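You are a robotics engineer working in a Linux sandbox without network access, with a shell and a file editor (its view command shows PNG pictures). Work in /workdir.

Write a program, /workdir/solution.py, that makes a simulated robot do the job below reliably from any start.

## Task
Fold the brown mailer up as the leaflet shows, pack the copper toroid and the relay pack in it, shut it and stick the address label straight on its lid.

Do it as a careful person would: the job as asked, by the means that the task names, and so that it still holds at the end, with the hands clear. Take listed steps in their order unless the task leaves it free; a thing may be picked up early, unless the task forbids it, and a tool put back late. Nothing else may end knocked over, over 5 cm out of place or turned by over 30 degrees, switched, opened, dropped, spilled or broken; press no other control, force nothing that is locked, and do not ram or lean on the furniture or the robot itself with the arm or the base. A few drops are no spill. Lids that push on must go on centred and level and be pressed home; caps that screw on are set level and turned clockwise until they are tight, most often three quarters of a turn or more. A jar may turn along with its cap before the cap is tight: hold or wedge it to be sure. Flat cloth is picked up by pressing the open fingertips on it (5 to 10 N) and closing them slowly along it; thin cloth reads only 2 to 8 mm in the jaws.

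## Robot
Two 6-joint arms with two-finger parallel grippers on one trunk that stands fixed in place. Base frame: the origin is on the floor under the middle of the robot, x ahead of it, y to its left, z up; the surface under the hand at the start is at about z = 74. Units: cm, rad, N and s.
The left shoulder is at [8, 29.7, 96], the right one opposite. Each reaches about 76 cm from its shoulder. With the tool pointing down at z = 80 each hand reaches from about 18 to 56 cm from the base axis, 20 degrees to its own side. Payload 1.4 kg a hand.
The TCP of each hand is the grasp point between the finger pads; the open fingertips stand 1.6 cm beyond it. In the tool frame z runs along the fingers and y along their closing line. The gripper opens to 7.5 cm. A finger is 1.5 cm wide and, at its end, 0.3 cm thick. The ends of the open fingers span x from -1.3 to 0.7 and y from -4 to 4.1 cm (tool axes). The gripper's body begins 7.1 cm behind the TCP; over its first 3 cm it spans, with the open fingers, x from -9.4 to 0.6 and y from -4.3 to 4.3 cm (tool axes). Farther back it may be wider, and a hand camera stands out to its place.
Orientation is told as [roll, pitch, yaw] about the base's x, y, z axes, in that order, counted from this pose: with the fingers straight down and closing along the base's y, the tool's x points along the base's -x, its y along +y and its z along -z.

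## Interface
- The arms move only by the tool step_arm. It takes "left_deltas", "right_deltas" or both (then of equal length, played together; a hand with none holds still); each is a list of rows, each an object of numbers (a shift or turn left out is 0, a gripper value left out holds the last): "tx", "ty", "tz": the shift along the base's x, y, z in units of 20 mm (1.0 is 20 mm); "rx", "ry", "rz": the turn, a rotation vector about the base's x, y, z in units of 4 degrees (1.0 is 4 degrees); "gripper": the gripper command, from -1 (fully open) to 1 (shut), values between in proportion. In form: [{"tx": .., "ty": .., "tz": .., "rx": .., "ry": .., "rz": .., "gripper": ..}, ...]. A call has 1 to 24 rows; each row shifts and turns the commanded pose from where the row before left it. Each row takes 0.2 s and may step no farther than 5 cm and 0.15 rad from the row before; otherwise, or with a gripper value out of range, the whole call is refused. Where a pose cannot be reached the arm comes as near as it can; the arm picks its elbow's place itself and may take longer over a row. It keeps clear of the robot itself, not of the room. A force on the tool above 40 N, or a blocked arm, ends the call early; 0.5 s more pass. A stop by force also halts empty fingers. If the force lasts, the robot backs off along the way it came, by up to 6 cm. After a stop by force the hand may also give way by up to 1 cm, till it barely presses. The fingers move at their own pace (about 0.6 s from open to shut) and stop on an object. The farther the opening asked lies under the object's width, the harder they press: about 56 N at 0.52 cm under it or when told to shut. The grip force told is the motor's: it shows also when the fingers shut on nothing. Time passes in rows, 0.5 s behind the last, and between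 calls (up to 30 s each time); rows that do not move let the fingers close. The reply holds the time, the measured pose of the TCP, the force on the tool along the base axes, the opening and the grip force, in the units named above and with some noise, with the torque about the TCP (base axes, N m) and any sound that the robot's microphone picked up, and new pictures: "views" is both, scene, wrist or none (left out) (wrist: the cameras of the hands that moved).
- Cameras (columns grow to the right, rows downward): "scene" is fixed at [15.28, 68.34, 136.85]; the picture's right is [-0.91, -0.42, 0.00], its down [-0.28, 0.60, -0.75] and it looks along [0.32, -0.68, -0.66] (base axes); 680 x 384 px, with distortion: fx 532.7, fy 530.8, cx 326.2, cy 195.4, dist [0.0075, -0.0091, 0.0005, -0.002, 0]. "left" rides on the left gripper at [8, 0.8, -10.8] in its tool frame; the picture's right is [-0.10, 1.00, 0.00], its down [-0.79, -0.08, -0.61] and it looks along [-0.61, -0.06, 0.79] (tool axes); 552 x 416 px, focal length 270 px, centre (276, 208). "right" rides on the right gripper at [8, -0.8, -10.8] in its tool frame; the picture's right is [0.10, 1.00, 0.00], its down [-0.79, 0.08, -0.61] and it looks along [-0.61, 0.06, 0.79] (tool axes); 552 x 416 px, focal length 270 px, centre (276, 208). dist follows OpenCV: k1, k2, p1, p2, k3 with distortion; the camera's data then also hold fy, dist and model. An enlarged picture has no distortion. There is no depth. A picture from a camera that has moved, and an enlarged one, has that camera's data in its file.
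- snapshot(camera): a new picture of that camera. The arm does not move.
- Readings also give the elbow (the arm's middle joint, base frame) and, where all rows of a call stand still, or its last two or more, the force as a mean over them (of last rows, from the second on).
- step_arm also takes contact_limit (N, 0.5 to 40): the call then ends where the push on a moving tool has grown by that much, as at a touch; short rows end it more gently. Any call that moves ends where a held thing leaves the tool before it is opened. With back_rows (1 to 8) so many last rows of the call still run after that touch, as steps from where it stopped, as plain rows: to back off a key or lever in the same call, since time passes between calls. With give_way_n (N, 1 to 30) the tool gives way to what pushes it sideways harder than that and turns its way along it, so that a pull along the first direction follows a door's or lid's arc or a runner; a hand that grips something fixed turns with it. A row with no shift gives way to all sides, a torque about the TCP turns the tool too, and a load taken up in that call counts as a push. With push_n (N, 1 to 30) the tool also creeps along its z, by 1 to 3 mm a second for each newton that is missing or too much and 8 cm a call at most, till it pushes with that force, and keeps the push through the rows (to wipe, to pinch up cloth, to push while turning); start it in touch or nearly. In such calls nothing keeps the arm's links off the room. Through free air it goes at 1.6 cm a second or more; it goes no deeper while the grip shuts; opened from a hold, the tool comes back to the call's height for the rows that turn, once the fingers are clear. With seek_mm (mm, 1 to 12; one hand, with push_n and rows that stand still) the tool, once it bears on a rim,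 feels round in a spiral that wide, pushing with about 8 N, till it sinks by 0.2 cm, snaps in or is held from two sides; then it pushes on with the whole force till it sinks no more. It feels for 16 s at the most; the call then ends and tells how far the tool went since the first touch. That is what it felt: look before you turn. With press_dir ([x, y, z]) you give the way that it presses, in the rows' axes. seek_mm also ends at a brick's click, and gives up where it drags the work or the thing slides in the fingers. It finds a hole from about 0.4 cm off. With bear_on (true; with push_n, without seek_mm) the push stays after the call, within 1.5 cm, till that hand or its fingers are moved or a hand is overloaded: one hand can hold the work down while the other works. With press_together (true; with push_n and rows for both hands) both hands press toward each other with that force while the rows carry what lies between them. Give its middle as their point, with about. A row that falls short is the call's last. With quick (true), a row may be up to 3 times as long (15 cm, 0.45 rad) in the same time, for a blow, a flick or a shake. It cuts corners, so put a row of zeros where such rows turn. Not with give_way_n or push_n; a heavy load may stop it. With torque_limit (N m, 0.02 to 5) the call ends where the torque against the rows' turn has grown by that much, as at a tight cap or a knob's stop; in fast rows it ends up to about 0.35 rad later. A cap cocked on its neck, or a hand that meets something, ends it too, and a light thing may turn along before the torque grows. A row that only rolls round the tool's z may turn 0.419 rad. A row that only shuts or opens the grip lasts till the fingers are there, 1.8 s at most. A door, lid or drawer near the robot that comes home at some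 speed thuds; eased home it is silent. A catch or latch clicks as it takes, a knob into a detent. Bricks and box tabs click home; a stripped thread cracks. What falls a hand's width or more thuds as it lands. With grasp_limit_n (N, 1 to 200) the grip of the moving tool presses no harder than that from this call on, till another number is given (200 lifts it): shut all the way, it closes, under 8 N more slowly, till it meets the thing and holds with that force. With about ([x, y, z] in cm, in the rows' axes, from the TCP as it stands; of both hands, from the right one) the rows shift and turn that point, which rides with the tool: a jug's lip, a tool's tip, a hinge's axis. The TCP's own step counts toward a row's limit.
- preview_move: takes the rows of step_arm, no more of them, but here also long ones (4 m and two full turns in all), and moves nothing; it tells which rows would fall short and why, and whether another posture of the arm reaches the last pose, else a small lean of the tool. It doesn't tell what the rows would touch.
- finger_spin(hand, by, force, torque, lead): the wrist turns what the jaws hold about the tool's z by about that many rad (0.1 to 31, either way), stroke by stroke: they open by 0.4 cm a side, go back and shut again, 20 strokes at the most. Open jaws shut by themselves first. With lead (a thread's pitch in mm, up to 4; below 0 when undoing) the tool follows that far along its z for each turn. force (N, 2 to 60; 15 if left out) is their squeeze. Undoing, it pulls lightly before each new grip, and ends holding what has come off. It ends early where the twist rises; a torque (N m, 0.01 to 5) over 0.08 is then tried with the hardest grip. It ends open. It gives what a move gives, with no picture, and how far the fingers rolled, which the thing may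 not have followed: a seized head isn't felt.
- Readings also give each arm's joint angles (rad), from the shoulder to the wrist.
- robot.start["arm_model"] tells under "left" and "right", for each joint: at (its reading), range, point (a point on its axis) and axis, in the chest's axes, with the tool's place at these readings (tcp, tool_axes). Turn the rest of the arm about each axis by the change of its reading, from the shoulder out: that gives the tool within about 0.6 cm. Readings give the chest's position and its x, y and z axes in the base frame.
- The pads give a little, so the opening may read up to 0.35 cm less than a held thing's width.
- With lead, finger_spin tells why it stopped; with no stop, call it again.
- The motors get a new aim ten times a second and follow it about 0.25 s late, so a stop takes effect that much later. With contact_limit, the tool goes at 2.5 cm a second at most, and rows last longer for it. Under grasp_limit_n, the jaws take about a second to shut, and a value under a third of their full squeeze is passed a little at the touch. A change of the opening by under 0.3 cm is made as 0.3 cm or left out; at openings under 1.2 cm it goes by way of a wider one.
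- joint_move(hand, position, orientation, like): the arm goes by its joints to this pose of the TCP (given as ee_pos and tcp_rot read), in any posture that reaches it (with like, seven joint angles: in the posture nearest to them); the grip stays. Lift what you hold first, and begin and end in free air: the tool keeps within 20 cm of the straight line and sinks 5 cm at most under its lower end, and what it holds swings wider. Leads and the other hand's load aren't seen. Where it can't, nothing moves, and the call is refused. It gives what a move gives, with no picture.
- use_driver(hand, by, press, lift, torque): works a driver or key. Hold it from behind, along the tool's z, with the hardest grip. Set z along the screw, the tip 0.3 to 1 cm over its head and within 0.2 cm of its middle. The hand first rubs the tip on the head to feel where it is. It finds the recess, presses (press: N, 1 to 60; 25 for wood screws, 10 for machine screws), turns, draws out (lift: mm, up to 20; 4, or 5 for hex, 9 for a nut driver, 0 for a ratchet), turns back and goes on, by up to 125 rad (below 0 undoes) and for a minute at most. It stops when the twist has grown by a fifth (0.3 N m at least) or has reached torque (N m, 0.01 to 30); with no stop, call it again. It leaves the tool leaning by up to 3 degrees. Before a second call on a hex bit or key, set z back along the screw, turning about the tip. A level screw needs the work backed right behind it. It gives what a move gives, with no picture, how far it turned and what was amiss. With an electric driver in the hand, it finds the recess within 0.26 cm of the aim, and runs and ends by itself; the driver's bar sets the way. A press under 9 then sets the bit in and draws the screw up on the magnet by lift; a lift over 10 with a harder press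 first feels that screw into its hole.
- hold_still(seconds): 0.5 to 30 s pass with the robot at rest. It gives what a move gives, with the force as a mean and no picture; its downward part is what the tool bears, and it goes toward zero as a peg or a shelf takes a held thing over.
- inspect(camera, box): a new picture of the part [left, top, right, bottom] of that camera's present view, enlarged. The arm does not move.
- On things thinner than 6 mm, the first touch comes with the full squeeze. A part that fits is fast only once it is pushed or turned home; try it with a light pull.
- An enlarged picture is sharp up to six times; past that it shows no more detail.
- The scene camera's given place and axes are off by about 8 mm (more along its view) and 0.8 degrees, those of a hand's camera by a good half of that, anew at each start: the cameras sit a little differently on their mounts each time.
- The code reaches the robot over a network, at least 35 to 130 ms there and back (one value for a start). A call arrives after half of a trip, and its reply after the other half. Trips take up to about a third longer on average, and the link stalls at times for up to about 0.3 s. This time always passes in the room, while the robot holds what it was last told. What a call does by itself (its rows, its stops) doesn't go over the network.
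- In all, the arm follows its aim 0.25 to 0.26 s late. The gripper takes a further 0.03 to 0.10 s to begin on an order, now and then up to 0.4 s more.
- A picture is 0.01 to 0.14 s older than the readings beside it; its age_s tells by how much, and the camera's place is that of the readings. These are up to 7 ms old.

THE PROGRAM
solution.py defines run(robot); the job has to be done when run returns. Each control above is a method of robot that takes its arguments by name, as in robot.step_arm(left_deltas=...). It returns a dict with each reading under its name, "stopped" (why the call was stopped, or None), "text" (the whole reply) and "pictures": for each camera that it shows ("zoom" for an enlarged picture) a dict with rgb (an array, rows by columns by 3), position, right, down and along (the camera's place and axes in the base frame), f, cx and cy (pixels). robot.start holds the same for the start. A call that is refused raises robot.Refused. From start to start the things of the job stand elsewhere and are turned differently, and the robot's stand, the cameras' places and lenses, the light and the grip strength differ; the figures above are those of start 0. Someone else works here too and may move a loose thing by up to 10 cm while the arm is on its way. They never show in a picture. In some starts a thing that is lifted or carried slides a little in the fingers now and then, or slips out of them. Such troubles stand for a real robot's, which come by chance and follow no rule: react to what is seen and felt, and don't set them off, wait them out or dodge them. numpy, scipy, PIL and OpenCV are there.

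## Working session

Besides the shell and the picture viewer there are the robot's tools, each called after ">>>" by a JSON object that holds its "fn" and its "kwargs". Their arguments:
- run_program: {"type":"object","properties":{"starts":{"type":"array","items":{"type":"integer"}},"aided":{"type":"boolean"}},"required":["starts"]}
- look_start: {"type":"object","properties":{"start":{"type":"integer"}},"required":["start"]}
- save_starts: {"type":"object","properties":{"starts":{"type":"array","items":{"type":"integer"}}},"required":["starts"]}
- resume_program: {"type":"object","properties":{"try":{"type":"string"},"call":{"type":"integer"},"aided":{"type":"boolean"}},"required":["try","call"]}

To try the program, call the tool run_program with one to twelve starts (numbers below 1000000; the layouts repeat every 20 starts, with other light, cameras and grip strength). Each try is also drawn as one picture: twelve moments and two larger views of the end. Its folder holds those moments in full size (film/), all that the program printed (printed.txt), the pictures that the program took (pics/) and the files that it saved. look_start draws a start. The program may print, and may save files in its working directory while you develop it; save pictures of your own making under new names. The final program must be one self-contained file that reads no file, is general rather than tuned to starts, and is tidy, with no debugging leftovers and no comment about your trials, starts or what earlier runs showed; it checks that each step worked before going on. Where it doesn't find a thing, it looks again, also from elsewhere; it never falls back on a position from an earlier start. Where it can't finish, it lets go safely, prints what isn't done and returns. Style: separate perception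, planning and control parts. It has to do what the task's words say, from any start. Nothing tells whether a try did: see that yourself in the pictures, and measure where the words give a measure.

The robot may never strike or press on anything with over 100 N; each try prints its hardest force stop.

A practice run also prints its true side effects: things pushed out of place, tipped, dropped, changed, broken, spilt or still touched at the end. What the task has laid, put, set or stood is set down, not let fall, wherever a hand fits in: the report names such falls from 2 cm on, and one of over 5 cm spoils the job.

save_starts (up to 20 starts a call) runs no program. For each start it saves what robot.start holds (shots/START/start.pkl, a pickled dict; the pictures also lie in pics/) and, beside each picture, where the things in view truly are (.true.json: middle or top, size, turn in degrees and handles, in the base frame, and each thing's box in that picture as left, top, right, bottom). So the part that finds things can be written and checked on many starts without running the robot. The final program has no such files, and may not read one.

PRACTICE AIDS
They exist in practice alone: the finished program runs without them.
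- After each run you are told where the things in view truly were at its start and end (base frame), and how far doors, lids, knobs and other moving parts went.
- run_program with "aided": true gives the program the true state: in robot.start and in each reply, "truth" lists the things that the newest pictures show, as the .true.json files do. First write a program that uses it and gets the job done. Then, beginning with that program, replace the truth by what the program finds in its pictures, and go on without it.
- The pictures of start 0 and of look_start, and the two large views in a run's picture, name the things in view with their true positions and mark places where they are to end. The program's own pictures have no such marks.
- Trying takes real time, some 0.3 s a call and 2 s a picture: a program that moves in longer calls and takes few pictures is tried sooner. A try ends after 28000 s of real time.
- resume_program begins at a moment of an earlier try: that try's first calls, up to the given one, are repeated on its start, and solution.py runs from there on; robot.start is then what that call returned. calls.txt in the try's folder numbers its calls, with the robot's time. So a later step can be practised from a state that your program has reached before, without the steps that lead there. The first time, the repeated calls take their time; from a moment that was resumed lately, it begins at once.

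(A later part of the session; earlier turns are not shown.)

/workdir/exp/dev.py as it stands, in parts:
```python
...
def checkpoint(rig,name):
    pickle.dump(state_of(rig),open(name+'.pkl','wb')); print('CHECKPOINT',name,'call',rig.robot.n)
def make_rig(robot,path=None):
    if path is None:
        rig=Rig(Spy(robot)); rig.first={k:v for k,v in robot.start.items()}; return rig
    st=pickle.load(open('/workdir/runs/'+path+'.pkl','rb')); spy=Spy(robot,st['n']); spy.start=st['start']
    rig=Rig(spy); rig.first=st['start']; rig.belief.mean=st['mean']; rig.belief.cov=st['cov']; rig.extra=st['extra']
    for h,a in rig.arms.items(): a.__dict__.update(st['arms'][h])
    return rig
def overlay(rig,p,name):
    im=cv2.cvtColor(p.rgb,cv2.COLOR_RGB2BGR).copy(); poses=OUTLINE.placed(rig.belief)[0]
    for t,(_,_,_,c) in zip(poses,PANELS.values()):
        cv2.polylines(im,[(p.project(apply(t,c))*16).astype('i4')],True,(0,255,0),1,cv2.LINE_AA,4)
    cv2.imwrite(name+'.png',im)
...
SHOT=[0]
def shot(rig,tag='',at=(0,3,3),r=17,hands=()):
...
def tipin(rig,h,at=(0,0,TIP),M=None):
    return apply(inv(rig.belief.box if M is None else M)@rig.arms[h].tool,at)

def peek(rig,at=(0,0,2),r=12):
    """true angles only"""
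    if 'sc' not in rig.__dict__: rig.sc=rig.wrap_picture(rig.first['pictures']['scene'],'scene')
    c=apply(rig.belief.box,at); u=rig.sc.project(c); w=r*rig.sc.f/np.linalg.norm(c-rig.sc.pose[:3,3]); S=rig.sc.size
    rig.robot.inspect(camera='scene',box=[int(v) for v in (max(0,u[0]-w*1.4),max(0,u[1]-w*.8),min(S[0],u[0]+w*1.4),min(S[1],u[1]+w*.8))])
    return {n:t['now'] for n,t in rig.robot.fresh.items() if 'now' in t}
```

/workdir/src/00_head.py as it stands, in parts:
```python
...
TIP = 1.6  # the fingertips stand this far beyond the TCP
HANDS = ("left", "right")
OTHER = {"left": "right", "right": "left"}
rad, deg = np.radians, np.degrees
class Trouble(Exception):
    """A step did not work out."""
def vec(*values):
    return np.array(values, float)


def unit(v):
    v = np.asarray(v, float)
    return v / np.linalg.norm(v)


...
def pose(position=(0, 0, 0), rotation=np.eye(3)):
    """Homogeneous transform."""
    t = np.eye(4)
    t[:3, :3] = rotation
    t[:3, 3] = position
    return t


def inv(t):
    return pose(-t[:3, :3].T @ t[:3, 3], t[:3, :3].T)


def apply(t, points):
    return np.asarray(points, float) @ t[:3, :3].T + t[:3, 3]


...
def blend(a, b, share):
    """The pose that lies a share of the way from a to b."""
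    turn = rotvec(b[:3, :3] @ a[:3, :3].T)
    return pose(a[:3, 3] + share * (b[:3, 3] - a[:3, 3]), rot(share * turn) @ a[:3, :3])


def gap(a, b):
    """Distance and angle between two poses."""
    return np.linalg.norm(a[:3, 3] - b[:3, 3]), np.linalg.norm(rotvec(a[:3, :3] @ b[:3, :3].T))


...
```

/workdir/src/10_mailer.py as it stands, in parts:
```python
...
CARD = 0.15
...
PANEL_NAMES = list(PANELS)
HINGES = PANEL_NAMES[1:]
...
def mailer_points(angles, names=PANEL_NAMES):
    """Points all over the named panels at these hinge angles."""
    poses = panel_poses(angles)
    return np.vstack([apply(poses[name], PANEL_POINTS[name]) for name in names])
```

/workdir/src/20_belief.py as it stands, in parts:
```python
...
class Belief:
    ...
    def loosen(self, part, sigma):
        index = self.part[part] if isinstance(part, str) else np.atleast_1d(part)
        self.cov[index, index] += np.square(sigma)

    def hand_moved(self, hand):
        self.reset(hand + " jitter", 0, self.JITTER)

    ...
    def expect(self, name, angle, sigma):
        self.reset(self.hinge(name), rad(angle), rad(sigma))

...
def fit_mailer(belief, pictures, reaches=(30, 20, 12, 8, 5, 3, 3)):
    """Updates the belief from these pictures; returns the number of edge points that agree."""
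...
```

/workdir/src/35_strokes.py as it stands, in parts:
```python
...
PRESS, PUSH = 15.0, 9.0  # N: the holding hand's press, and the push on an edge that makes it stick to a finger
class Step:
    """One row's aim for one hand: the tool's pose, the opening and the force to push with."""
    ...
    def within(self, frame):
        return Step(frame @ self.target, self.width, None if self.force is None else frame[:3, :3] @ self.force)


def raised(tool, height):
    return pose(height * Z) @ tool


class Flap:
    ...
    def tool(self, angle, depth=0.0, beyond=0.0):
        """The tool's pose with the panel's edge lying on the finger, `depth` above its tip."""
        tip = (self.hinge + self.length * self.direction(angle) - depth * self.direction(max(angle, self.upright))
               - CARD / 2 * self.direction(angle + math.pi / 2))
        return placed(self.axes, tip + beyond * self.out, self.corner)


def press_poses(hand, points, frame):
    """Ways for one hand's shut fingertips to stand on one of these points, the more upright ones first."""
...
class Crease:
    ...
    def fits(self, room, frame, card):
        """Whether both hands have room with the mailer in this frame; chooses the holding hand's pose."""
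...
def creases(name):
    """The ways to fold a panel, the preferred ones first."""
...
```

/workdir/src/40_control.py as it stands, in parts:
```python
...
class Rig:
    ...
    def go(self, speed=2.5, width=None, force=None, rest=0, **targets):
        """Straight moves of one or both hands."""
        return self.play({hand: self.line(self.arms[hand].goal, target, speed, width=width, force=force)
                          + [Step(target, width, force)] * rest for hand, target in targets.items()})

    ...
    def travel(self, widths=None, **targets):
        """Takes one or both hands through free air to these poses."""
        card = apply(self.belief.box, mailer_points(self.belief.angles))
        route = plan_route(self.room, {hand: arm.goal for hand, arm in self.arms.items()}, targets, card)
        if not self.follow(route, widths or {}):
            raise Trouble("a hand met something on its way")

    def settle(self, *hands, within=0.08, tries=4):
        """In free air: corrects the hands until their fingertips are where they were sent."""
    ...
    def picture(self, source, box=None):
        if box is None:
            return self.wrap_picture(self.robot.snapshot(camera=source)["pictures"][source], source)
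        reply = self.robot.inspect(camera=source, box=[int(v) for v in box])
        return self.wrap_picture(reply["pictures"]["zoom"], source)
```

```bash
cd /workdir && cat src/40_control.py exp/dev.py exp/skills.py exp/e23.py
```

```text
# ---------------------------------------------------------------- control

OPEN = 7.5
JOINT_SLACK = rad([0.06, 0.07, 0.08, 0.15, 0.15, 0.4])
JOINT_FRICTION = rad([0.4, 1.2, 1.0, 0.75, 0.8, 0.8])  # how far each joint trails its command


class Arm:
    """One arm: turns true tool poses into commands, with its errors and friction allowed for."""

    def __init__(self, start, hand, belief):
        self.hand, self.belief = hand, belief
        self.kinematics = Kinematics(start, hand)
        self.drive, self.trim, self.lead, self.q = np.zeros(6), np.zeros(6), np.zeros(6), None
        self.friction = np.array([JOINT_FRICTION, JOINT_FRICTION])
        self.width = OPEN
        self.read(start)
        self.command = self.reading
        self.aim = self.sent = self.q
        self.nominal_mount = self.mount = inv(self.reading) @ Picture(start["pictures"][hand], hand).read

    def read(self, reply):
        self.reading, self.q_before = read_pose(reply, self.hand), self.q
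        self.q = self.kinematics.solve(self.reading, self.kinematics.angles(reply))[0]
        self.opening = reply[self.hand + "_grip_width"]

    def basis(self, q):
        return error_basis(self.kinematics, q, self.drive)

    def true_pose(self, q):
        return twisted(self.kinematics.chain(q)[0], self.belief.arm_error(self.hand, self.basis(q)))

    @property
    def tool(self):
        return self.true_pose(self.q)

    @property
    def goal(self):
        return self.true_pose(self.aim)

    @property
    def miss(self):
        """How far the fingertips are from their aim."""
        tips = [[0, s * self.width / 2, TIP] for s in (-1, 1)]
        read, aimed = (apply(self.kinematics.chain(q)[0], tips) for q in (self.q, self.aim))
        return np.linalg.norm(read - aimed, axis=1).max()

    def joints_for(self, target, seed):
        """Joint readings at which the tool is truly at the target, and the miss in cm."""
        q = seed
        for _ in range(2):
            error = self.belief.arm_error(self.hand, self.basis(q))
            q, miss = self.kinematics.solve(twisted(target, -error), q)
        return q, miss

    def learn_friction(self):
        """After a move in free air: takes each joint's lag as its friction in that direction."""
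        lag = (self.sent - self.q) * np.sign(self.drive)
        moved = (np.abs(self.drive) > 0.99) & (np.abs(self.q - self.q_before) > rad(0.15))
        side, joint = (self.drive > 0).astype(int)[moved], np.flatnonzero(moved)
        self.friction[side, joint] = np.clip(lag[moved], 0.2 * JOINT_FRICTION[moved], 2 * JOINT_FRICTION[moved])

    def correct(self):
        """Sets the leads so that the next row takes out what is left of the last move's error."""
        error = self.aim - self.q
        off = np.abs(error) > JOINT_SLACK
        onward = off & (error * self.drive > 0)
        self.trim = np.where(onward, np.clip(self.trim + 0.9 * error, -JOINT_FRICTION * 1.5, JOINT_FRICTION * 1.5),
                             np.where(off, 0, self.trim))
        self.drive = np.where(off, np.sign(error), self.drive)

    def row(self, q, force=None):
        """The next command on the way to these joint angles, while pushing with a force."""
        lead = np.zeros(6) if force is None else self.kinematics.lead(q, force)
        drive = np.clip(self.drive + (q - self.aim + 0.2 * (lead - self.lead)) / rad(0.05), -1, 1)
        self.trim = np.where(drive * self.drive > 0, self.trim, 0) * np.exp(-np.abs(q - self.aim) / rad(15))
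        self.drive, self.aim, self.lead = drive, q, lead
        q = q + 0.8 * drive * np.where(drive > 0, self.friction[1], self.friction[0]) + self.trim + lead
        self.sent = q
        target = self.kinematics.chain(np.clip(q, *(self.kinematics.limits + [0.004, -0.004]).T))[0]
        distance, angle = gap(self.command, target)
        target = blend(self.command, target, min(1.0, 4.9 / max(distance, 1e-9), 0.148 / max(angle, 1e-9)))
        shift = (target[:3, 3] - self.command[:3, 3]) / 2
        turn = deg(rotvec(target[:3, :3] @ self.command[:3, :3].T)) / 4
        self.command = target
        row = dict(zip(("tx", "ty", "tz", "rx", "ry", "rz"), map(float, np.r_[shift, turn])))
        row["gripper"] = float(np.clip(1 - 2 * self.width / OPEN, -1, 1))
        return row


class Rig:
    """The robot: both arms and the cameras."""

    def __init__(self, robot):
        self.robot, self.belief = robot, Belief()
        self.arms = {hand: Arm(robot.start, hand, self.belief) for hand in HANDS}
        self.room = Room({hand: arm.kinematics for hand, arm in self.arms.items()})
        self.reply = robot.start

    def send(self, rows, **options):
        self.reply = self.robot.step_arm(**{hand + "_deltas": r for hand, r in rows.items()}, **options)
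        for arm in self.arms.values():
            arm.read(self.reply)
        if "out of reach" in self.reply["text"]:
            raise Trouble("a move fell short")
        if self.reply["stopped"]:
            print("stopped:", self.reply["stopped"])
            for hand in rows:
                self.arms[hand].command, self.arms[hand].aim = self.arms[hand].reading, self.arms[hand].q
        return not self.reply["stopped"]

    def play(self, paths, **options):
        """Plays lists of steps, one for each hand, together."""
        count = max(map(len, paths.values()))
        for first in range(0, count, 24):
            rows = {hand: [] for hand in paths}
            for i in range(first, min(first + 24, count)):
                for hand, path in paths.items():
                    arm, step = self.arms[hand], path[min(i, len(path) - 1)]
                    q, miss = arm.joints_for(step.target, arm.aim)
                    if miss > 0.3:
                        raise Trouble(f"out of the {hand} arm's reach")
                    arm.width = arm.width if step.width is None else step.width
                    rows[hand].append(arm.row(q, step.force))
            if not self.send(rows, **options):
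                return False
        return True

    def line(self, start, end, speed=2.5, **step):
        distance, angle = gap(start, end)
        count = max(1, math.ceil(max(distance / speed, angle / min(0.1, speed * 0.06))))
        return [Step(blend(start, end, (i + 1) / count), **step) for i in range(count)]

    def go(self, speed=2.5, width=None, force=None, rest=0, **targets):
        """Straight moves of one or both hands."""
        return self.play({hand: self.line(self.arms[hand].goal, target, speed, width=width, force=force)
                          + [Step(target, width, force)] * rest for hand, target in targets.items()})

    def follow(self, route, widths):
        """Moves through a list of joint angles for each hand, at the greatest allowed pace."""
        paths = {hand: [] for hand in HANDS}
        for start, end in zip(route, route[1:]):
            for stage in sweep(self.room, start, end, 3.8, 0.12):
                for hand in HANDS:
                    paths[hand].append(Step(stage[hand], widths.get(hand)))
        moved = [hand for hand in HANDS if hand in widths or any(np.any(way[hand] != route[0][hand]) for way in route)]
        return self.play({hand: paths[hand] for hand in moved})

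    def travel(self, widths=None, **targets):
        """Takes one or both hands through free air to these poses."""
        card = apply(self.belief.box, mailer_points(self.belief.angles))
        route = plan_route(self.room, {hand: arm.goal for hand, arm in self.arms.items()}, targets, card)
        if not self.follow(route, widths or {}):
            raise Trouble("a hand met something on its way")

    def settle(self, *hands, within=0.08, tries=4):
        """In free air: corrects the hands until their fingertips are where they were sent."""
        for attempt in range(tries):
            arms = [self.arms[hand] for hand in hands if self.arms[hand].miss > within]
            if not arms:
                break
            for arm in arms:
                if attempt:
                    arm.correct()
                else:
                    arm.learn_friction()
                    arm.trim = np.zeros(6)
            self.send({arm.hand: [arm.row(arm.aim) for _ in range(2)] for arm in arms})

    def wrap_picture(self, data, source):
        picture = Picture(data, source)
        if source != "scene":
            arm = self.arms[source]
            picture.tool, picture.basis, picture.mount = arm.reading, arm.basis(arm.q), arm.mount
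        self.belief.place_camera(picture)
        return picture

    def picture(self, source, box=None):
        if box is None:
            return self.wrap_picture(self.robot.snapshot(camera=source)["pictures"][source], source)
        reply = self.robot.inspect(camera=source, box=[int(v) for v in box])
        return self.wrap_picture(reply["pictures"]["zoom"], source)
import pickle,time,os
np.set_printoptions(precision=2,suppress=True,linewidth=200)
def down(p,yaw=0,pitch=0,roll=0):
    return pose(p,rot(Z*rad(yaw))@rot(Y*rad(pitch))@rot(X*rad(roll))@TOOL_DOWN)
class Spy:
    """counts calls, keeps the newest truth"""
    def __init__(s,robot,n=0): s.r=robot; s.n=n; s.start=robot.start; s.Refused=robot.Refused; s.truth={}; s.eat(robot.start)
    def eat(s,r):
        s.fresh={t['name'].replace('brown mailer ',''):t for t in (r.get('truth') or [])}; s.truth.update(s.fresh)
    def __getattr__(s,name):
        def f(**k):
            s.n+=1; r=getattr(s.r,name)(**k); s.eat(r)
            for l in r['text'].split('\n'):
                if name not in('inspect','snapshot') and l.strip() and not l.startswith(('time','left_','right_','chest','truth','picture','left joints','right joints')): print('   [%d] %s'%(s.n,l[:260]))
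            return r
        return f
def state_of(rig):
    return dict(n=rig.robot.n,mean=rig.belief.mean,cov=rig.belief.cov,start=rig.first,arms={h:{k:v for k,v in a.__dict__.items() if k not in('belief','kinematics')} for h,a in rig.arms.items()},extra=getattr(rig,'extra',{}))
def checkpoint(rig,name):
    pickle.dump(state_of(rig),open(name+'.pkl','wb')); print('CHECKPOINT',name,'call',rig.robot.n)
def make_rig(robot,path=None):
    if path is None:
        rig=Rig(Spy(robot)); rig.first={k:v for k,v in robot.start.items()}; return rig
    st=pickle.load(open('/workdir/runs/'+path+'.pkl','rb')); spy=Spy(robot,st['n']); spy.start=st['start']
    rig=Rig(spy); rig.first=st['start']; rig.belief.mean=st['mean']; rig.belief.cov=st['cov']; rig.extra=st['extra']
    for h,a in rig.arms.items(): a.__dict__.update(st['arms'][h])
    return rig
def overlay(rig,p,name):
    im=cv2.cvtColor(p.rgb,cv2.COLOR_RGB2BGR).copy(); poses=OUTLINE.placed(rig.belief)[0]
    for t,(_,_,_,c) in zip(poses,PANELS.values()):
        cv2.polylines(im,[(p.project(apply(t,c))*16).astype('i4')],True,(0,255,0),1,cv2.LINE_AA,4)
    cv2.imwrite(name+'.png',im)
def true_box(rig):
    m=rig.robot.truth['brown mailer']; return pose(m['centre'][:2]+[74],rot(Z*rad(m['yaw'])))
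SHOT=[0]
def shot(rig,tag='',at=(0,3,3),r=17,hands=()):
    if 'sc' not in rig.__dict__: rig.sc=rig.wrap_picture(rig.first['pictures']['scene'],'scene')
    c=apply(rig.belief.box,at); u=rig.sc.project(c); w=r*rig.sc.f/np.linalg.norm(c-rig.sc.pose[:3,3]); S=rig.sc.size
    p=rig.picture('scene',[max(0,u[0]-w*1.4),max(0,u[1]-w*.8),min(S[0],u[0]+w*1.4),min(S[1],u[1]+w*.8)])
    SHOT[0]+=1; cv2.imwrite('s%02d_%s.png'%(SHOT[0],tag),p.rgb[...,::-1]); fr=dict(rig.robot.fresh)
    for h in hands:
        q=rig.picture(h); cv2.imwrite('s%02d_%s_%s.png'%(SHOT[0],tag,h),q.rgb[...,::-1]); fr.update(rig.robot.fresh)
    m=fr.get('brown mailer',{}); ab=lambda n:''.join(w[0] for w in n.split()) if n not in('lid',) else n
    print(SHOT[0],tag,m.get('centre'),m.get('yaw'),m.get('tilt'),' '.join('%s=%d'%(ab(n),t['now']) for n,t in sorted(fr.items()) if 'now' in t and abs(t['now'])>.6))
    return p
def terr(rig,h):
    a=rig.arms[h]; return np.r_[a.tool[:3,3]-a.goal[:3,3],deg(rotvec(a.tool[:3,:3]@a.goal[:3,:3].T))]
def calibrate_dev(rig):
    m=rig.robot.truth['brown mailer']; c=np.array(m['centre']); rig.belief.set_flat(c,rad(m['yaw']),.1)
    rig.go(left=down([32,40,96]),right=down([32,-40,96]))
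    for h,s in SIDES.items():
        arm=rig.arms[h]; rig.go(**{h:down([36,-s*30,92])})
        p=rig.picture(h,[166,135,386,235]); mt=find_fingertips(p,arm.nominal_mount); print(h,'mount shift',(mt@inv(arm.nominal_mount))[:3,3]); arm.mount=mt
        for d,yaw,pitch,roll in [([5,-10,14],0,0,0),([3,-4,10],50,-25,0),([0,0,10],-20,-25,20),([0,-4,9],30,0,-25),([3,-9,8],80,-10,0),([3,0,8],0,-20,0)]:
            rig.go(**{h:down(c+[d[0],s*d[1],d[2]],s*yaw,pitch,s*roll)},rest=2); rig.belief.hand_moved(h)
            e=terr(rig,h); p=rig.picture(h); t0=arm.tool; n=fit_mailer(rig.belief,[p]); print(h,n,'track',e,'innov',arm.tool[:3,3]-t0[:3,3],deg(gap(arm.tool,t0)[1]).round(2))
        overlay(rig,p,'cal_'+h); rig.go(**{h:down([32,-s*35,94])})
    p=rig.picture('scene'); print('scene',fit_mailer(rig.belief,[p],(10,6,4,3,3))); overlay(rig,p,'cal_scene'); print(rig.belief.mean[rig.belief.part['box']])

def tp(rig,p,yaw=0,pitch=0,roll=0,at=(0,0,TIP),M=None):
    """tool pose with its point `at` on box-frame point p; yaw 0 = camera toward the front wall; pitch<0: points toward -x_tool side; """
    M=rig.belief.box if M is None else M
    R=M[:3,:3]@rot(Z*rad(90))@down(0,yaw,pitch,roll)[:3,:3]
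    return pose(apply(M,p)-R@np.array(at,float),R)
def tipin(rig,h,at=(0,0,TIP),M=None):
    return apply(inv(rig.belief.box if M is None else M)@rig.arms[h].tool,at)

def peek(rig,at=(0,0,2),r=12):
    """true angles only"""
    if 'sc' not in rig.__dict__: rig.sc=rig.wrap_picture(rig.first['pictures']['scene'],'scene')
    c=apply(rig.belief.box,at); u=rig.sc.project(c); w=r*rig.sc.f/np.linalg.norm(c-rig.sc.pose[:3,3]); S=rig.sc.size
    rig.robot.inspect(camera='scene',box=[int(v) for v in (max(0,u[0]-w*1.4),max(0,u[1]-w*.8),min(S[0],u[0]+w*1.4),min(S[1],u[1]+w*.8))])
    return {n:t['now'] for n,t in rig.robot.fresh.items() if 'now' in t}
def snap(rig,tag,hands=HANDS,fit=True,reaches=(20,12,8,5,3,3)):
    """look with hand cameras, keep pictures + truth for offline work"""
    pics=[];fr={}
    for h in hands:
        rig.belief.hand_moved(h); pics.append(rig.picture(h)); fr.update(rig.robot.fresh)
    SHOT[0]+=1
    pickle.dump(dict(pics=[{k:v for k,v in p.__dict__.items() if k not in('smooth','warmth')} for p in pics],mean=rig.belief.mean,cov=rig.belief.cov,truth=fr),open('k%02d_%s.pkl'%(SHOT[0],tag),'wb'))
    n=fit_mailer(rig.belief,pics,reaches) if fit else 0
    for p in pics: overlay(rig,p,'s%02d_%s_%s'%(SHOT[0],tag,p.source))
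    m=fr.get('brown mailer',{}); ab=lambda n:''.join(w[0] for w in n.replace('lid wing','g').split()) if n not in('lid',) else n
    b=rig.belief.mean[rig.belief.part['box']]; A=rig.belief.angles
    al=lambda n:n.replace(' wall top',' top').replace(' lid wing',' wing').replace(' wall','').replace(' flap','')
    print(SHOT[0],tag,'n',n,'box %.2f %.2f %.1f'%(b[0],b[1],deg(b[5])),'true',m.get('centre'),m.get('yaw'),m.get('tilt'),' '.join('%s=%d/%d'%(al(n),t['now'],deg(A.get(al(n),9))) for n,t in sorted(fr.items()) if 'now' in t and (abs(t['now'])>.6 or abs(A.get(al(n),9))>.02)),'t',rig.reply['time'])
    return {al(n):t['now'] for n,t in fr.items() if 'now' in t}
def truth_angles(rig,tag='',at=(0,3,3),r=17):
    p=shot(rig,tag,at,r); al=lambda n:n.replace(' wall top',' top').replace(' lid wing',' wing').replace(' wall','').replace(' flap','')
    T={al(n):t['now'] for n,t in rig.robot.fresh.items() if 'now' in t}
    for n,v in T.items():
        if n in HINGES and abs(v)>1: rig.belief.expect(n,v,1)
    return T
def nudged(rig,shift=.4,turn=2):
    rig.belief.loosen('box',[shift,shift,0,0,0,rad(turn)])
def play(rig,frame,**paths):
    return rig.play({h:[s.within(frame) for s in p] for h,p in paths.items()})
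def drag(rig,goal,spots):
    B=rig.belief.box; holds={h:B@press_poses(h,[spots[h]],B)[3] for h in HANDS}
    rig.travel(widths={h:0 for h in HANDS},**{h:raised(holds[h],1.5) for h in HANDS})
    paths={}
    for h in HANDS:
        p=vec(*spots[h],CARD); at=lambda s:pose(apply(blend(B,goal,s),p)-apply(B,p))@holds[h]
        d=gap(at(0),at(1))[0]; n=max(3,int(max(gap(B,goal)[0]+10*gap(B,goal)[1],1)/.8)); way=unit(at(1)[:3,3]-at(0)[:3,3])
        paths[h]=[Step(raised(holds[h],z)) for z in(.8,.3)]+[Step(holds[h],force=-Z*f) for f in(2,5,8)]+[Step(at((i+1)/n),force=-Z*8+way*2) for i in range(n)]+[Step(at(1),force=-Z*8+way*2)]*2+[Step(at(1),force=-Z*f) for f in(8,4,0)]+[Step(raised(at(1),z)) for z in(.5,1.5,3)]
    rig.play(paths)
    rig.belief.mean[rig.belief.part['box'][[0,1,5]]]=[goal[0,3],goal[1,3],math.atan2(goal[1,0],goal[0,0])]; nudged(rig,1,4)
def hold_down(hold,force=15):
    return [Step(raised(hold,z)) for z in(.6,.2)]+[Step(hold,force=-Z*force*s) for s in(1/3,2/3,1)]
def catch(rig,flap,hand,hold,top=55,push=10):
    other=OTHER[hand]; B=rig.belief.box; arm=rig.arms[hand]; out=flap.out
    rig.travel(widths={h:0 for h in HANDS},**{hand:B@raised(flap.tool(0,0,.25),2.5),other:B@raised(hold,2.5)})
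    snap(rig,'pre_'+flap.name); B=rig.belief.box; plant=flap.tool(0,0,.25)
    rig.go(speed=1,**{hand:B@raised(plant,1),other:B@raised(hold,1)}); rig.settle(hand)
    slid=lambda s:pose(out*.4*s)@hold
    play(rig,B,**{hand:[Step(raised(plant,z)) for z in(.6,.2)]+[Step(plant,force=-Z*f) for f in(3,6,9)],other:hold_down(hold)})
    play(rig,B,**{other:[Step(slid(s),force=-Z*15+out*9*s) for s in(.25,.5,.75,1,1)]})
    play(rig,B,**{hand:[Step(plant,force=-Z*9-out*push*s) for s in(.25,.5,.75,1,1)]})
    play(rig,B,**{hand:[Step(plant,force=-out*push-Z*n) for n in(6,4,2,0)],})
    t0=0; lag=0
    for t1 in (25,top):
        P=lambda t,l:Step(raised(flap.tool(rad(t),0,.15),l),force=-push*np.interp(t,[20,55],[1,.6])*(out*np.cos(rad(t))+.7*Z*np.sin(rad(t))))
        ts=np.linspace(t0,t1,7)[1:]; l0=lag
        lag=np.clip(lag+.8*(flap.length*np.sin(rad(t0))-tip[2]),-.3,1.6) if t0 else .9
        play(rig,B,**{hand:[P(t,l0+(lag-l0)*(i+1)/6) for i,t in enumerate(ts)]}); t0=t1
        tip=tipin(rig,hand,flap.corner,B); ang=deg(np.arcsin(np.clip(tip[2]/flap.length,0,1))); print('   lift %d: tip angle %.0f radius %.2f/%.2f lag %.2f'%(t1,ang,np.hypot(tip[2],(tip-flap.hinge)@out),flap.length,lag),peek(rig,tip,6).get(TRUE[flap.name]))
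    r=rad(ang)
    play(rig,B,**{hand:[Step(flap.tool(r,0,.15),force=-out*push*s) for s in(.2,0)]+[Step(flap.tool(r,0,b)) for b in(.6,1.4,2.2,2.8)],other:[Step(slid(.5),force=-Z*15+out*push*s) for s in(.5,0)]})
    rig.belief.mean[rig.belief.part['box'][:2]]+=(B[:3,:3]@out)[:2]*.25; nudged(rig,.2,1); rig.belief.expect(flap.name,.42*ang,8)
    return B@slid(.5)
TRUE={'right wing':'right lid wing','left wing':'left lid wing','front':'front wall','tuck':'tuck flap','right inner':'right inner wall','left inner':'left inner wall'}
def fold_over(rig,flap,hand,end=172,dwell=0,depth=1.3):
    B=rig.belief.box; a=rig.belief.angles[flap.name]; out=flap.out; depth=min(depth,flap.length*np.sin(a)-.3)
    S=rig.line(inv(B)@rig.arms[hand].goal,flap.tool(a,depth,.7),1)+[Step(flap.tool(a,depth,b)) for b in(.4,.1)]+[Step(flap.tool(a,depth),force=-out*f) for f in(1.5,3)]
    t=deg(a)
    while t<end:
        t=min(end,t+(4 if t<50 else 8)); S.append(Step(flap.tool(rad(t),depth),force=-out*np.interp(t,[30,80,140],[3,1,0])))
    play(rig,B,**{hand:S+[S[-1]]})
    if dwell: rig.robot.hold_still(seconds=dwell)
    print('   folded',tipin(rig,hand,flap.corner),peek(rig,flap.hinge,6).get(TRUE[flap.name]))
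    S=[Step(flap.tool(rad(t),depth)) for t in range(end-12,65,-12)]; last=S[-1].target
    play(rig,B,**{hand:S+[Step(pose(out*.5*k+Z*.9*k)@last) for k in(1,2,3)]})
    rig.belief.expect(flap.name,.55*end,6)
def let_go(rig,hand,height=3):
    g=rig.arms[hand].goal; rig.play({hand:[Step(g,force=-Z*f) for f in(7,0)]+[Step(raised(g,z)) for z in(.5,1.5,height)]})
def crease(rig,name,hand,spot,lean,slant,cam,line,end=172,dwell=0):
    B=rig.belief.box; flap=Flap(name,spot,rad(lean),rad(slant),cam)
    T=B@np.array([flap.tool(rad(a),d) for a,d in((0,0),(60,0),(120,1.2),(178,1.2))])
    pts=mailer_points(rig.belief.angles); card=apply(B,pts[pts[:,2]>.5])
    hold=choose_hold(rig.room,OTHER[hand],B,press_poses(OTHER[hand],line,B),T,card); print('hold',apply(hold,[0,0,TIP]),'up',-hold[:3,2],'cam',hold[:3,0],'leeway',rig.room.leeway(hand,rig.room.postures(hand,T),card))
    catch(rig,flap,hand,hold); A=snap(rig,'caught_'+name); 
    truth_angles(rig,'caught',flap.hinge,7)
    if rig.belief.angles[name]<rad(10): raise Trouble('not caught')
    fold_over(rig,flap,hand,end,dwell); let_go(rig,OTHER[hand]); nudged(rig,.2,1); snap(rig,'done_'+name); truth_angles(rig,'done',flap.hinge,9)
def trial(rig,name,spot,hand,line,lean,slant,push,leanf,step=6):
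    other=OTHER[hand]; B=rig.belief.box; mk=lambda t:Flap(name,spot,rad(leanf(t)),rad(slant),-Y); flap=mk(0); out=flap.out
    T=B@np.array([mk(a).tool(rad(a),0) for a in(0,25,50)])
    hold=choose_hold(rig.room,other,B,press_poses(other,line,B),-Z*15+out*9,[Step(mk(a).tool(rad(a),0),force=-out*push*np.cos(rad(a))) for a in(0,25,55)],None)
    if hold is None or rig.room.leeway(hand,rig.room.postures(hand,T)).min()<.3: print(name,'infeasible'); return
    rig.travel(widths={h:0 for h in HANDS},**{hand:B@raised(flap.tool(0,0,.25),2.5),other:B@raised(hold,2.5)})
    for h in HANDS: rig.belief.hand_moved(h)
    fit_mailer(rig.belief,[rig.picture(h) for h in HANDS]); B=rig.belief.box; plant=flap.tool(0,0,.25)
    rig.go(speed=1,**{hand:B@raised(plant,1),other:B@raised(hold,1)}); rig.settle(hand)
    slid=lambda s:pose(out*.4*s)@hold
    play(rig,B,**{hand:[Step(raised(plant,z)) for z in(.6,.2)]+[Step(plant,force=-Z*f) for f in(3,6,9)],other:hold_down(hold)})
    play(rig,B,**{other:[Step(slid(s),force=-Z*15+out*9*s) for s in(.25,.5,.75,1,1)]})
    play(rig,B,**{hand:[Step(plant,force=-Z*9-out*push*s) for s in(.25,.5,.75,1,1)]})
    play(rig,B,**{hand:[Step(plant,force=-out*push-Z*n) for n in(6,4,2,0)],other:[Step(slid(.75),force=-Z*15+out*7)]})
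    def P(t):
        f=mk(t); return Step(raised(placed(f.axes,apply(flap.tool(rad(t),0,.15),flap.corner),flap.corner),min(1.1,t/8)),force=-push*(out*np.cos(rad(t))+.7*Z*np.sin(rad(t))))
    log=[]; tn=name.replace('wing','lid wing').replace('inner','inner wall'); best=0
    for t in range(0,60,step):
        play(rig,B,**{hand:[P(t+step*k/3) for k in(1,2,3)]}); tip=tipin(rig,hand,flap.corner,B); a=peek(rig,tip,6).get(tn,-9)
        log.append('%.0f(%.2f)'%(a,tip[2]-flap.length*np.sin(rad(a))))
        if a<best-2 or (t>12 and a<2): break
        best=a
    print(name,'lean',lean,'slant',slant,'push',push,':',' '.join(log))
    g=inv(B)@rig.arms[hand].goal
    play(rig,B,**{other:[Step(slid(.5),force=-Z*15)]*2,hand:[Step(g,force=-out*push*s) for s in(.4,0)]+[Step(pose(out*k+Z*.5*k)@g) for k in(1,2,3)]}); let_go(rig,other); nudged(rig,1,3); rig.belief.expect(name,best*.4,8)
def run(robot):
    rig=make_rig(robot,'030_start14/dragged')
    trial(rig,'right wing',(12.44,15.4),'right',[(-11,15.4)],'-20',15,9,lambda t:-20)
    trial(rig,'right back ear',(12.66,6.9),'right',[(-10,6.9),(-7,6.9)],'-6-.7t',0,9,lambda t:max(-30,-6-.7*t))
    trial(rig,'left front ear',(-12.66,-6.9),'left',[(10,-6.9),(7,-6.9)],'-4->+30',0,9,lambda t:min(30,-4+2*t))
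    trial(rig,'right front ear',(12.66,-6.9),'right',[(-7,-6.9),(-11,-6.9)],'-8',0,9,lambda t:-8)
    trial(rig,'left back ear',(-12.66,6.9),'left',[(7,6.9)],'-12',15,9,lambda t:-12)
    trial(rig,'right inner',(20.58,2.4),'right',[(-7,2.4)],'-30',0,9,lambda t:-30)
    trial(rig,'left inner',(-20.58,2.4),'left',[(7,2.4)],'-8->+30',15,9,lambda t:min(30,-8+2*t))
```

View /workdir/start0/pics/000_scene.png

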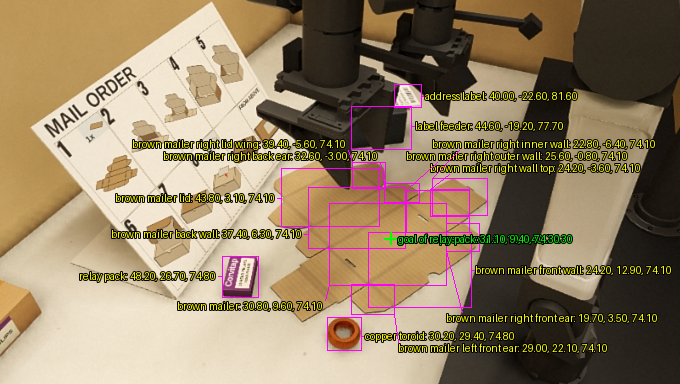

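```bash
cd /workdir && ls v pics exp runs | head -150; cat build.py last.sh mont.py; cat an7.py; cat shots/14/pics/*scene.true.json | head -c 6000
```

```text
exp:
base.py
dev.py
e1.py
e10.py
e11.py
e12.py
e13.py
e14.py
e15.py
e16.py
e17.py
e18.py
e19.py
e2.py
e20.py
e21.py
e22.py
e23.py
e3.py
e4.py
e5.py
e6.py
e7.py
e8.py
e9.py
skills.py

pics:

runs:
002_start4
003_start4
004_start4
005_start17
006_start1
007_start1
008_start0
009_start19
010_start14
011_start14
012_start14
013_start14
014_start14
015_start14
016_start14
017_start14
018_start14
019_start14
020_start14
021_start14
022_start14
023_start14
024_start14
025_start14
026_start14
027_start14
028_start14
029_start14
030_start14
031_start14
032_start14
033_start14
034_start14
035_start14
036_start14

v:
a.jpg
a.png
b.jpg
m0.jpg
m1.jpg
rect.png
import sys,glob
parts=[open(f).read() for f in sorted(glob.glob('src/*.py'))]
parts+=[open(f).read() for f in sys.argv[1:]]
open('solution.py','w').write('\n\n'.join(p.strip('\n')+'\n' for p in parts))
compile(open('solution.py').read(),'solution.py','exec')
d=$(ls -d runs/* | tail -1); echo $d; cut -c1-${1:-260} $d/printed.txt
import sys,cv2,numpy as np
# usage: mont.py out ncols width files...
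out,nc,w=sys.argv[1],int(sys.argv[2]),int(sys.argv[3])
ims=[]
for f in sys.argv[4:]:
    im=cv2.imread(f)
    if im is None: continue
    s=w/im.shape[1]; im=cv2.resize(im,None,fx=s,fy=s,interpolation=cv2.INTER_AREA if s<1 else cv2.INTER_CUBIC)
    cv2.putText(im,f.split('/')[-1][:-4],(4,14),0,0.45,(255,0,255),1); ims.append(im)
rows=[]
for i in range(0,len(ims),nc):
    r=ims[i:i+nc]; h=max(x.shape[0] for x in r)
    R=np.zeros((h,w*nc,3),np.uint8)
    for j,x in enumerate(r): R[:x.shape[0],j*w:j*w+x.shape[1]]=x[:,:w]
    rows.append(R)
cv2.imwrite(out,np.vstack(rows),[1,90])
import pickle,glob,time,sys
for f in sorted(glob.glob('src/*.py')): exec(open(f).read())
np.set_printoptions(precision=1,suppress=True,linewidth=200)
st=pickle.load(open('shots/14/start.pkl','rb')); room=Room({h:Kinematics(st,h) for h in HANDS})
def test(name,up,yaws=(-105,-90,-75)):
    print(name); opts=creases(name); pts=mailer_points({n:rad(90) for n in up}); pts=pts[pts[:,2]>.5]
    for x in range(26,45,3):
        row=''
        for yaw in yaws:
          for y in range(-12,13,3):
            F=pose((x,y,74),rot(Z*rad(yaw))); ch='.'
            for k,c in enumerate(opts):
                if c.fits(room,F,apply(F,pts)): ch=str(k); break
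            row+='%2s'%ch
          row+='  |'
        print(x,row)
test('right wing',[]); test('left wing',['right wing']); test('tuck',['right wing','left wing']); test('front',['right wing','left wing','tuck'])
{"time_s": 0.0, "things": [{"name": "brown mailer", "centre": [38.2, 2.4, 74.1], "size": [17.6, 9.1, 0.3], "yaw": -85.0, "tilt": 0, "foot_top_z": [74.0, 74.3], "box": [324, 226, 362, 262]}, {"name": "copper toroid", "centre": [48.5, 26.3, 74.8], "size": [4.6, 4.6, 1.7], "yaw": 20.0, "tilt": 0, "foot_top_z": [74.0, 75.7], "box": [279, 276, 295, 291]}, {"name": "brown mailer inside", "top": [38.6, 2.4, 74.3], "size": [13.2, 6.4], "yaw": -85.0}, {"name": "relay pack", "centre": [32.5, 27.2, 74.8], "size": [6.6, 4.2, 1.7], "yaw": -124.0, "tilt": 0, "foot_top_z": [74.0, 75.7], "box": [326, 285, 354, 308]}, {"name": "address label", "centre": [57.9, -29.0, 81.6], "size": [8.0, 5.2, 0.0], "yaw": -109.0, "tilt": 0, "foot_top_z": [81.5, 81.6], "box": [303, 165, 315, 174]}, {"name": "brown mailer left wall top", "centre": [36.9, 17.1, 74.1], "moves": "turns", "axis": [1.0, 0.09, 0.0], "pivot": [37.0, 16.8, 74.1], "now": -0.0, "shut_open": [90.0, 0.0], "box": [320, 269, 349, 275]}, {"name": "brown mailer left inner wall", "centre": [36.7, 20.1, 74.1], "handles": [[36.5, 22.1, 74.1]], "moves": "turns", "axis": [1.0, 0.09, 0.0], "pivot": [36.9, 17.4, 74.1], "now": -0.0, "shut_open": [90.0, 0.0], "box": [317, 271, 349, 287]}, {"name": "brown mailer left outer wall", "centre": [37.2, 14.0, 74.1], "moves": "turns", "axis": [1.0, 0.09, 0.0], "pivot": [37.5, 11.2, 74.1], "now": -0.0, "shut_open": [90.0, 0.0], "box": [319, 258, 353, 274]}, {"name": "brown mailer right front ear", "centre": [32.0, -8.7, 74.1], "handles": [[32.5, -10.0, 74.1]], "moves": "turns", "axis": [-1.0, -0.09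, 0.0], "pivot": [31.6, -6.7, 74.1], "now": -0.0, "shut_open": [90.0, 0.0], "box": [362, 222, 378, 232]}, {"name": "brown mailer left front ear", "centre": [30.2, 12.1, 74.1], "handles": [[30.4, 13.6, 74.1]], "moves": "turns", "axis": [1.0, 0.09, 0.0], "pivot": [30.1, 10.2, 74.1], "now": -0.0, "shut_open": [90.0, 0.0], "box": [352, 262, 371, 273]}, {"name": "brown mailer front wall", "centre": [31.0, 1.7, 74.1], "moves": "turns", "axis": [-0.09, 1.0, 0.0], "pivot": [33.7, 2.0, 74.1], "now": 0.0, "shut_open": [90.0, 0.0], "box": [353, 229, 379, 264]}, {"name": "brown mailer left back ear", "centre": [44.5, 13.4, 74.1], "handles": [[44.0, 14.8, 74.1]], "moves": "turns", "axis": [1.0, 0.09, 0.0], "pivot": [44.9, 11.5, 74.1], "now": 0.0, "shut_open": [90.0, 0.0], "box": [306, 255, 323, 266]}, {"name": "brown mailer right outer wall", "centre": [39.3, -9.2, 74.1], "moves": "turns", "axis": [-1.0, -0.09, 0.0], "pivot": [39.0, -6.4, 74.1], "now": -0.0, "shut_open": [90.0, 0.0], "box": [340, 216, 364, 228]}, {"name": "brown mailer right wall top", "centre": [39.5, -12.4, 74.1], "moves": "turns", "axis": [-1.0, -0.09, 0.0], "pivot": [39.5, -12.0, 74.1], "now": -0.0, "shut_open": [90.0, 0.0], "box": [340, 215, 363, 219]}, {"name": "brown mailer right inner wall", "centre": [39.8, -15.4, 74.1], "handles": [[40.0, -17.4, 74.1]], "moves": "turns", "axis": [-1.0, -0.09, 0.0], "pivot": [39.6, -12.7, 74.1], "now": -0.0, "shut_open": [90.0, 0.0], "box": [340, 207, 365, 218]}, {"name": "brown mailer left lid wing", "centre": [51.8, 13.3, 74.1], "handles": [[52.5, 15.3, 74.1]], "moves": "turns", "axis": [1.0, 0.09, 0.0], "pivot": [51.9, 11.3, 74.1], "now": 0.0, "shut_open": [90.0, 0.0], "box": [281, 250, 306, 262]}]}
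```

```bash
cd /workdir && cat > src/50_folding.py <<'EOF'
# ---------------------------------------------------------------- control: working on the card


class Bench:
    """Both hands at work on the mailer."""

    def __init__(self, rig):
        self.rig, self.belief, self.room, self.arms = rig, rig.belief, rig.room, rig.arms

    def play(self, frame, **paths):
        if not self.rig.play({hand: [step.within(frame) for step in path] for hand, path in paths.items()}):
            raise Trouble("a hand was stopped")

    def standing_card(self, frame, without=None):
        """Points of the panels that stand clear of the table."""
        points = mailer_points(self.belief.angles, [name for name in PANEL_NAMES if name != without])
        return apply(frame, points[points[:, 2] > 0.6])

    def nudged(self, shift, turn):
        """Notes that the mailer may have slid by so many cm and degrees."""
        self.belief.loosen("box", [shift, shift, 0, 0, 0, rad(turn)])

    def look(self, *hands):
        for hand in hands:
            self.belief.hand_moved(hand)
        return fit_mailer(self.belief, [self.rig.picture(hand) for hand in hands], (20, 12, 8, 5, 3, 3))

    def lift_edge(self, plan):
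        """Wedges a flat panel's edge against a fingertip and swings it up; the other hand stays pressed."""
        hand, holder, flap, line, hold = plan.hand, OTHER[plan.hand], plan.lifter, plan.line, plan.hold
        plant, frame = flap.tool(0, beyond=0.25), self.belief.box
        self.rig.travel(dict.fromkeys(HANDS, 0), **{hand: frame @ raised(plant, 2.5), holder: frame @ raised(hold, 2.5)})
        self.look(*HANDS)
        frame = self.belief.box
        self.rig.go(speed=1, **{hand: frame @ raised(plant, 1), holder: frame @ raised(hold, 1)})
        self.rig.settle(hand)
        slid = lambda share: pose(line * 0.4 * share) @ hold
        ramp = (0.25, 0.5, 0.75, 1, 1)
        self.play(frame, **{hand: touch_down(plant, PUSH), holder: touch_down(hold, PRESS)})
        self.play(frame, **{holder: [Step(slid(s), force=line * PUSH * s - Z * PRESS) for s in ramp]})
        self.play(frame, **{hand: [Step(plant, force=-line * PUSH * s - Z * PUSH) for s in ramp]})
        self.play(frame, **{hand: [Step(plant, force=-line * PUSH - Z * press) for press in (6, 4, 2, 0)],
                            holder: [Step(slid(0.75), force=line * 7 - Z * PRESS)]})
        angles = rad(np.arange(3, 61, 3))
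        swing = [Step(raised(flap.tool(a, beyond=0.15), min(1.1, 7 * a)),
                      force=-PUSH * (line * math.cos(a) + 0.7 * Z * math.sin(a))) for a in angles]
        self.play(frame, **{hand: swing, holder: [Step(slid(0.75), force=line * 7 * math.cos(a) - Z * PRESS) for a in angles]})
        self.note("swung", plan, frame)
        top = swing[-1].target
        self.play(frame, **{hand: [Step(top, force=swing[-1].force * s) for s in (0.5, 0)]
                            + [Step(pose(flap.out * far) @ top) for far in (0.8, 1.8, 2.8)],
                            holder: [Step(slid(0.6), force=-Z * PRESS)]})
        self.belief.mean[self.belief.part["box"][:2]] += 0.2 * (frame[:3, :3] @ line)[:2]
        self.nudged(0.25, 1)
        self.belief.expect(plan.name, 30, 10)

    def fold_over(self, plan, end, dwell=0):
        """Pushes a raised panel over to an angle, so that its crease takes a set."""
        hand, flap, frame = plan.hand, plan.folder, self.belief.box
        start = self.belief.angles[plan.name]
        depth = min(plan.DEPTH, flap.length * math.sin(start) - 0.4)
        path = self.rig.line(inv(frame) @ self.arms[hand].goal, flap.tool(start, beyond=0.9), 1.2)
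        path += [Step(flap.tool(start, depth, beyond)) for beyond in (0.9, 0.7, 0.4, 0.1)]
        path += [Step(flap.tool(start, depth), force=-flap.out * push) for push in (1.5, 3)]
        self.play(frame, **{hand: path})
        angles = np.r_[np.arange(deg(start) + 5, 55, 5), np.arange(max(60, deg(start) + 5), end, 9), end]
        path = [Step(flap.tool(rad(a), depth), force=-flap.out * np.interp(a, [30, 80, 140], [3, 1, 0])) for a in angles]
        self.play(frame, **{hand: path})
        if dwell:
            self.rig.robot.hold_still(seconds=dwell)
        self.note("folded", plan, frame)
        path = [Step(flap.tool(rad(a), depth)) for a in np.arange(end - 14, 75, -14)]
        self.play(frame, **{hand: path + [Step(pose(flap.out * 0.5 * k + Z * 0.9 * k) @ path[-1].target) for k in (1, 2, 3)]})
        self.nudged(0.2, 1)
        self.belief.expect(plan.name, 0.56 * end, 7)

    def let_go(self, hand, height=3):
        goal = self.arms[hand].goal
        self.rig.play({hand: [Step(goal, force=-Z * press) for press in (7, 0)]
                       + [Step(raised(goal, z)) for z in (0.5, 1.5, height)]})

    def crease(self, name, end, dwell=0):
        frame = self.belief.box
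        plan = next((way for way in creases(name) if way.fits(self.room, frame, self.standing_card(frame, name))), None)
        if plan is None:
            raise Trouble(f"no room to fold the {name}")
        self.lift_edge(plan)
        self.look(plan.hand)
        if self.belief.angles[name] < rad(12):
            raise Trouble(f"the {name} did not come up")
        self.fold_over(plan, end, dwell)
        self.let_go(OTHER[plan.hand])
        self.look(*HANDS)

    def note(self, *_):
        pass
EOF
cat >> src/35_strokes.py <<'EOF'


def touch_down(tool, press):
    """Steps that bring the fingertips down on a spot and press."""
    return [Step(raised(tool, z)) for z in (0.6, 0.2)] + [Step(tool, force=-Z * press * k / 3) for k in (1, 2, 3)]
EOF
cat > exp/skills.py <<'EOF'
AL=lambda n:n.replace(' wall top',' top').replace(' lid wing',' wing').replace(' wall','').replace(' flap','')
AB=lambda n:''.join(w[0] for w in n.replace('wing','g').split()) if ' ' in n else n
class Dev(Bench):
    cheat=True
    def look(s,*hands,tag='look'):
        rig=s.rig; pics=[]; fr={}
        for h in hands:
            rig.belief.hand_moved(h); pics.append(rig.picture(h)); fr.update(rig.robot.fresh)
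        SHOT[0]+=1
        pickle.dump(dict(pics=[{k:v for k,v in p.__dict__.items() if k not in('smooth','warmth')} for p in pics],mean=rig.belief.mean,cov=rig.belief.cov,truth=fr),open('k%02d_%s.pkl'%(SHOT[0],tag),'wb'))
        T={AL(n):t['now'] for n,t in fr.items() if 'now' in t}
        if s.cheat:
            for n,v in T.items():
                if n in HINGES and abs(v-deg(rig.belief.angles[n]))>1: rig.belief.expect(n,v,1)
        n=fit_mailer(rig.belief,pics,(20,12,8,5,3,3))
        for p in pics: overlay(rig,p,'s%02d_%s_%s'%(SHOT[0],tag,p.source))
        m=fr.get('brown mailer',{}); b=rig.belief.mean[rig.belief.part['box']]; A=rig.belief.angles
        print(SHOT[0],tag,'n',n,'box %.2f %.2f %.1f'%(b[0],b[1],deg(b[5])),'true',m.get('centre'),m.get('yaw'),m.get('tilt'),' '.join('%s=%d/%d'%(AB(n),v,deg(A.get(n,9))) for n,v in sorted(T.items()) if abs(v)>.6 or abs(A.get(n,9))>.02),'t',rig.reply['time'])
        return n
    def truth(s,tag='',at=(0,3,3),r=17,hands=()):
        rig=s.rig; shot(rig,tag,at,r,hands); T={AL(n):t['now'] for n,t in rig.robot.fresh.items() if 'now' in t}
        for n,v in T.items():
            if n in HINGES and abs(v-deg(rig.belief.angles[n]))>1: rig.belief.expect(n,v,1)
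        return T
    def note(s,tag,plan,frame):
        tip=tipin(s.rig,plan.hand,plan.lifter.corner,frame); d=tip-plan.lifter.hinge
        T={AL(n):v for n,v in peek(s.rig,tip,6).items()}
        print('  ',tag,plan.name,plan.hand,'tip r %.2f/%.2f angle %.0f'%(np.hypot(d[2],d@plan.lifter.out),plan.lifter.length,deg(math.atan2(d[2],d@plan.lifter.out))),'true',T.get(plan.name),'hold',apply(plan.hold,[0,0,TIP]))
def drag(rig,goal,spots):
    B=rig.belief.box; holds={h:B@press_poses(h,[spots[h]],B)[3] for h in HANDS}
    rig.travel(widths={h:0 for h in HANDS},**{h:raised(holds[h],1.5) for h in HANDS})
    paths={}
    for h in HANDS:
        p=vec(*spots[h],CARD); at=lambda s:pose(apply(blend(B,goal,s),p)-apply(B,p))@holds[h]
        d=gap(at(0),at(1))[0]; n=max(3,int(max(gap(B,goal)[0]+10*gap(B,goal)[1],1)/.8)); way=unit(at(1)[:3,3]-at(0)[:3,3])
        paths[h]=[Step(raised(holds[h],z)) for z in(.8,.3)]+[Step(holds[h],force=-Z*f) for f in(2,5,8)]+[Step(at((i+1)/n),force=-Z*8+way*2) for i in range(n)]+[Step(at(1),force=-Z*8+way*2)]*2+[Step(at(1),force=-Z*f) for f in(8,4,0)]+[Step(raised(at(1),z)) for z in(.5,1.5,3)]
    rig.play(paths)
    rig.belief.mean[rig.belief.part['box'][[0,1,5]]]=[goal[0,3],goal[1,3],math.atan2(goal[1,0],goal[0,0])]; rig.belief.loosen('box',[1,1,0,0,0,rad(4)])
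EOF
cat > exp/e24.py <<'EOF'
def run(robot):
    rig=make_rig(robot,'030_start14/dragged'); b=Dev(rig)
    for name,end,dwell in (('right wing',170,0),('left wing',170,0),('tuck',177,10),('front',168,0)):
        b.crease(name,end,dwell); b.truth('done'); checkpoint(rig,name.replace(' ','_'))
EOF
python3 build.py exp/dev.py exp/skills.py exp/e24.py
```

```text
(no output)
```

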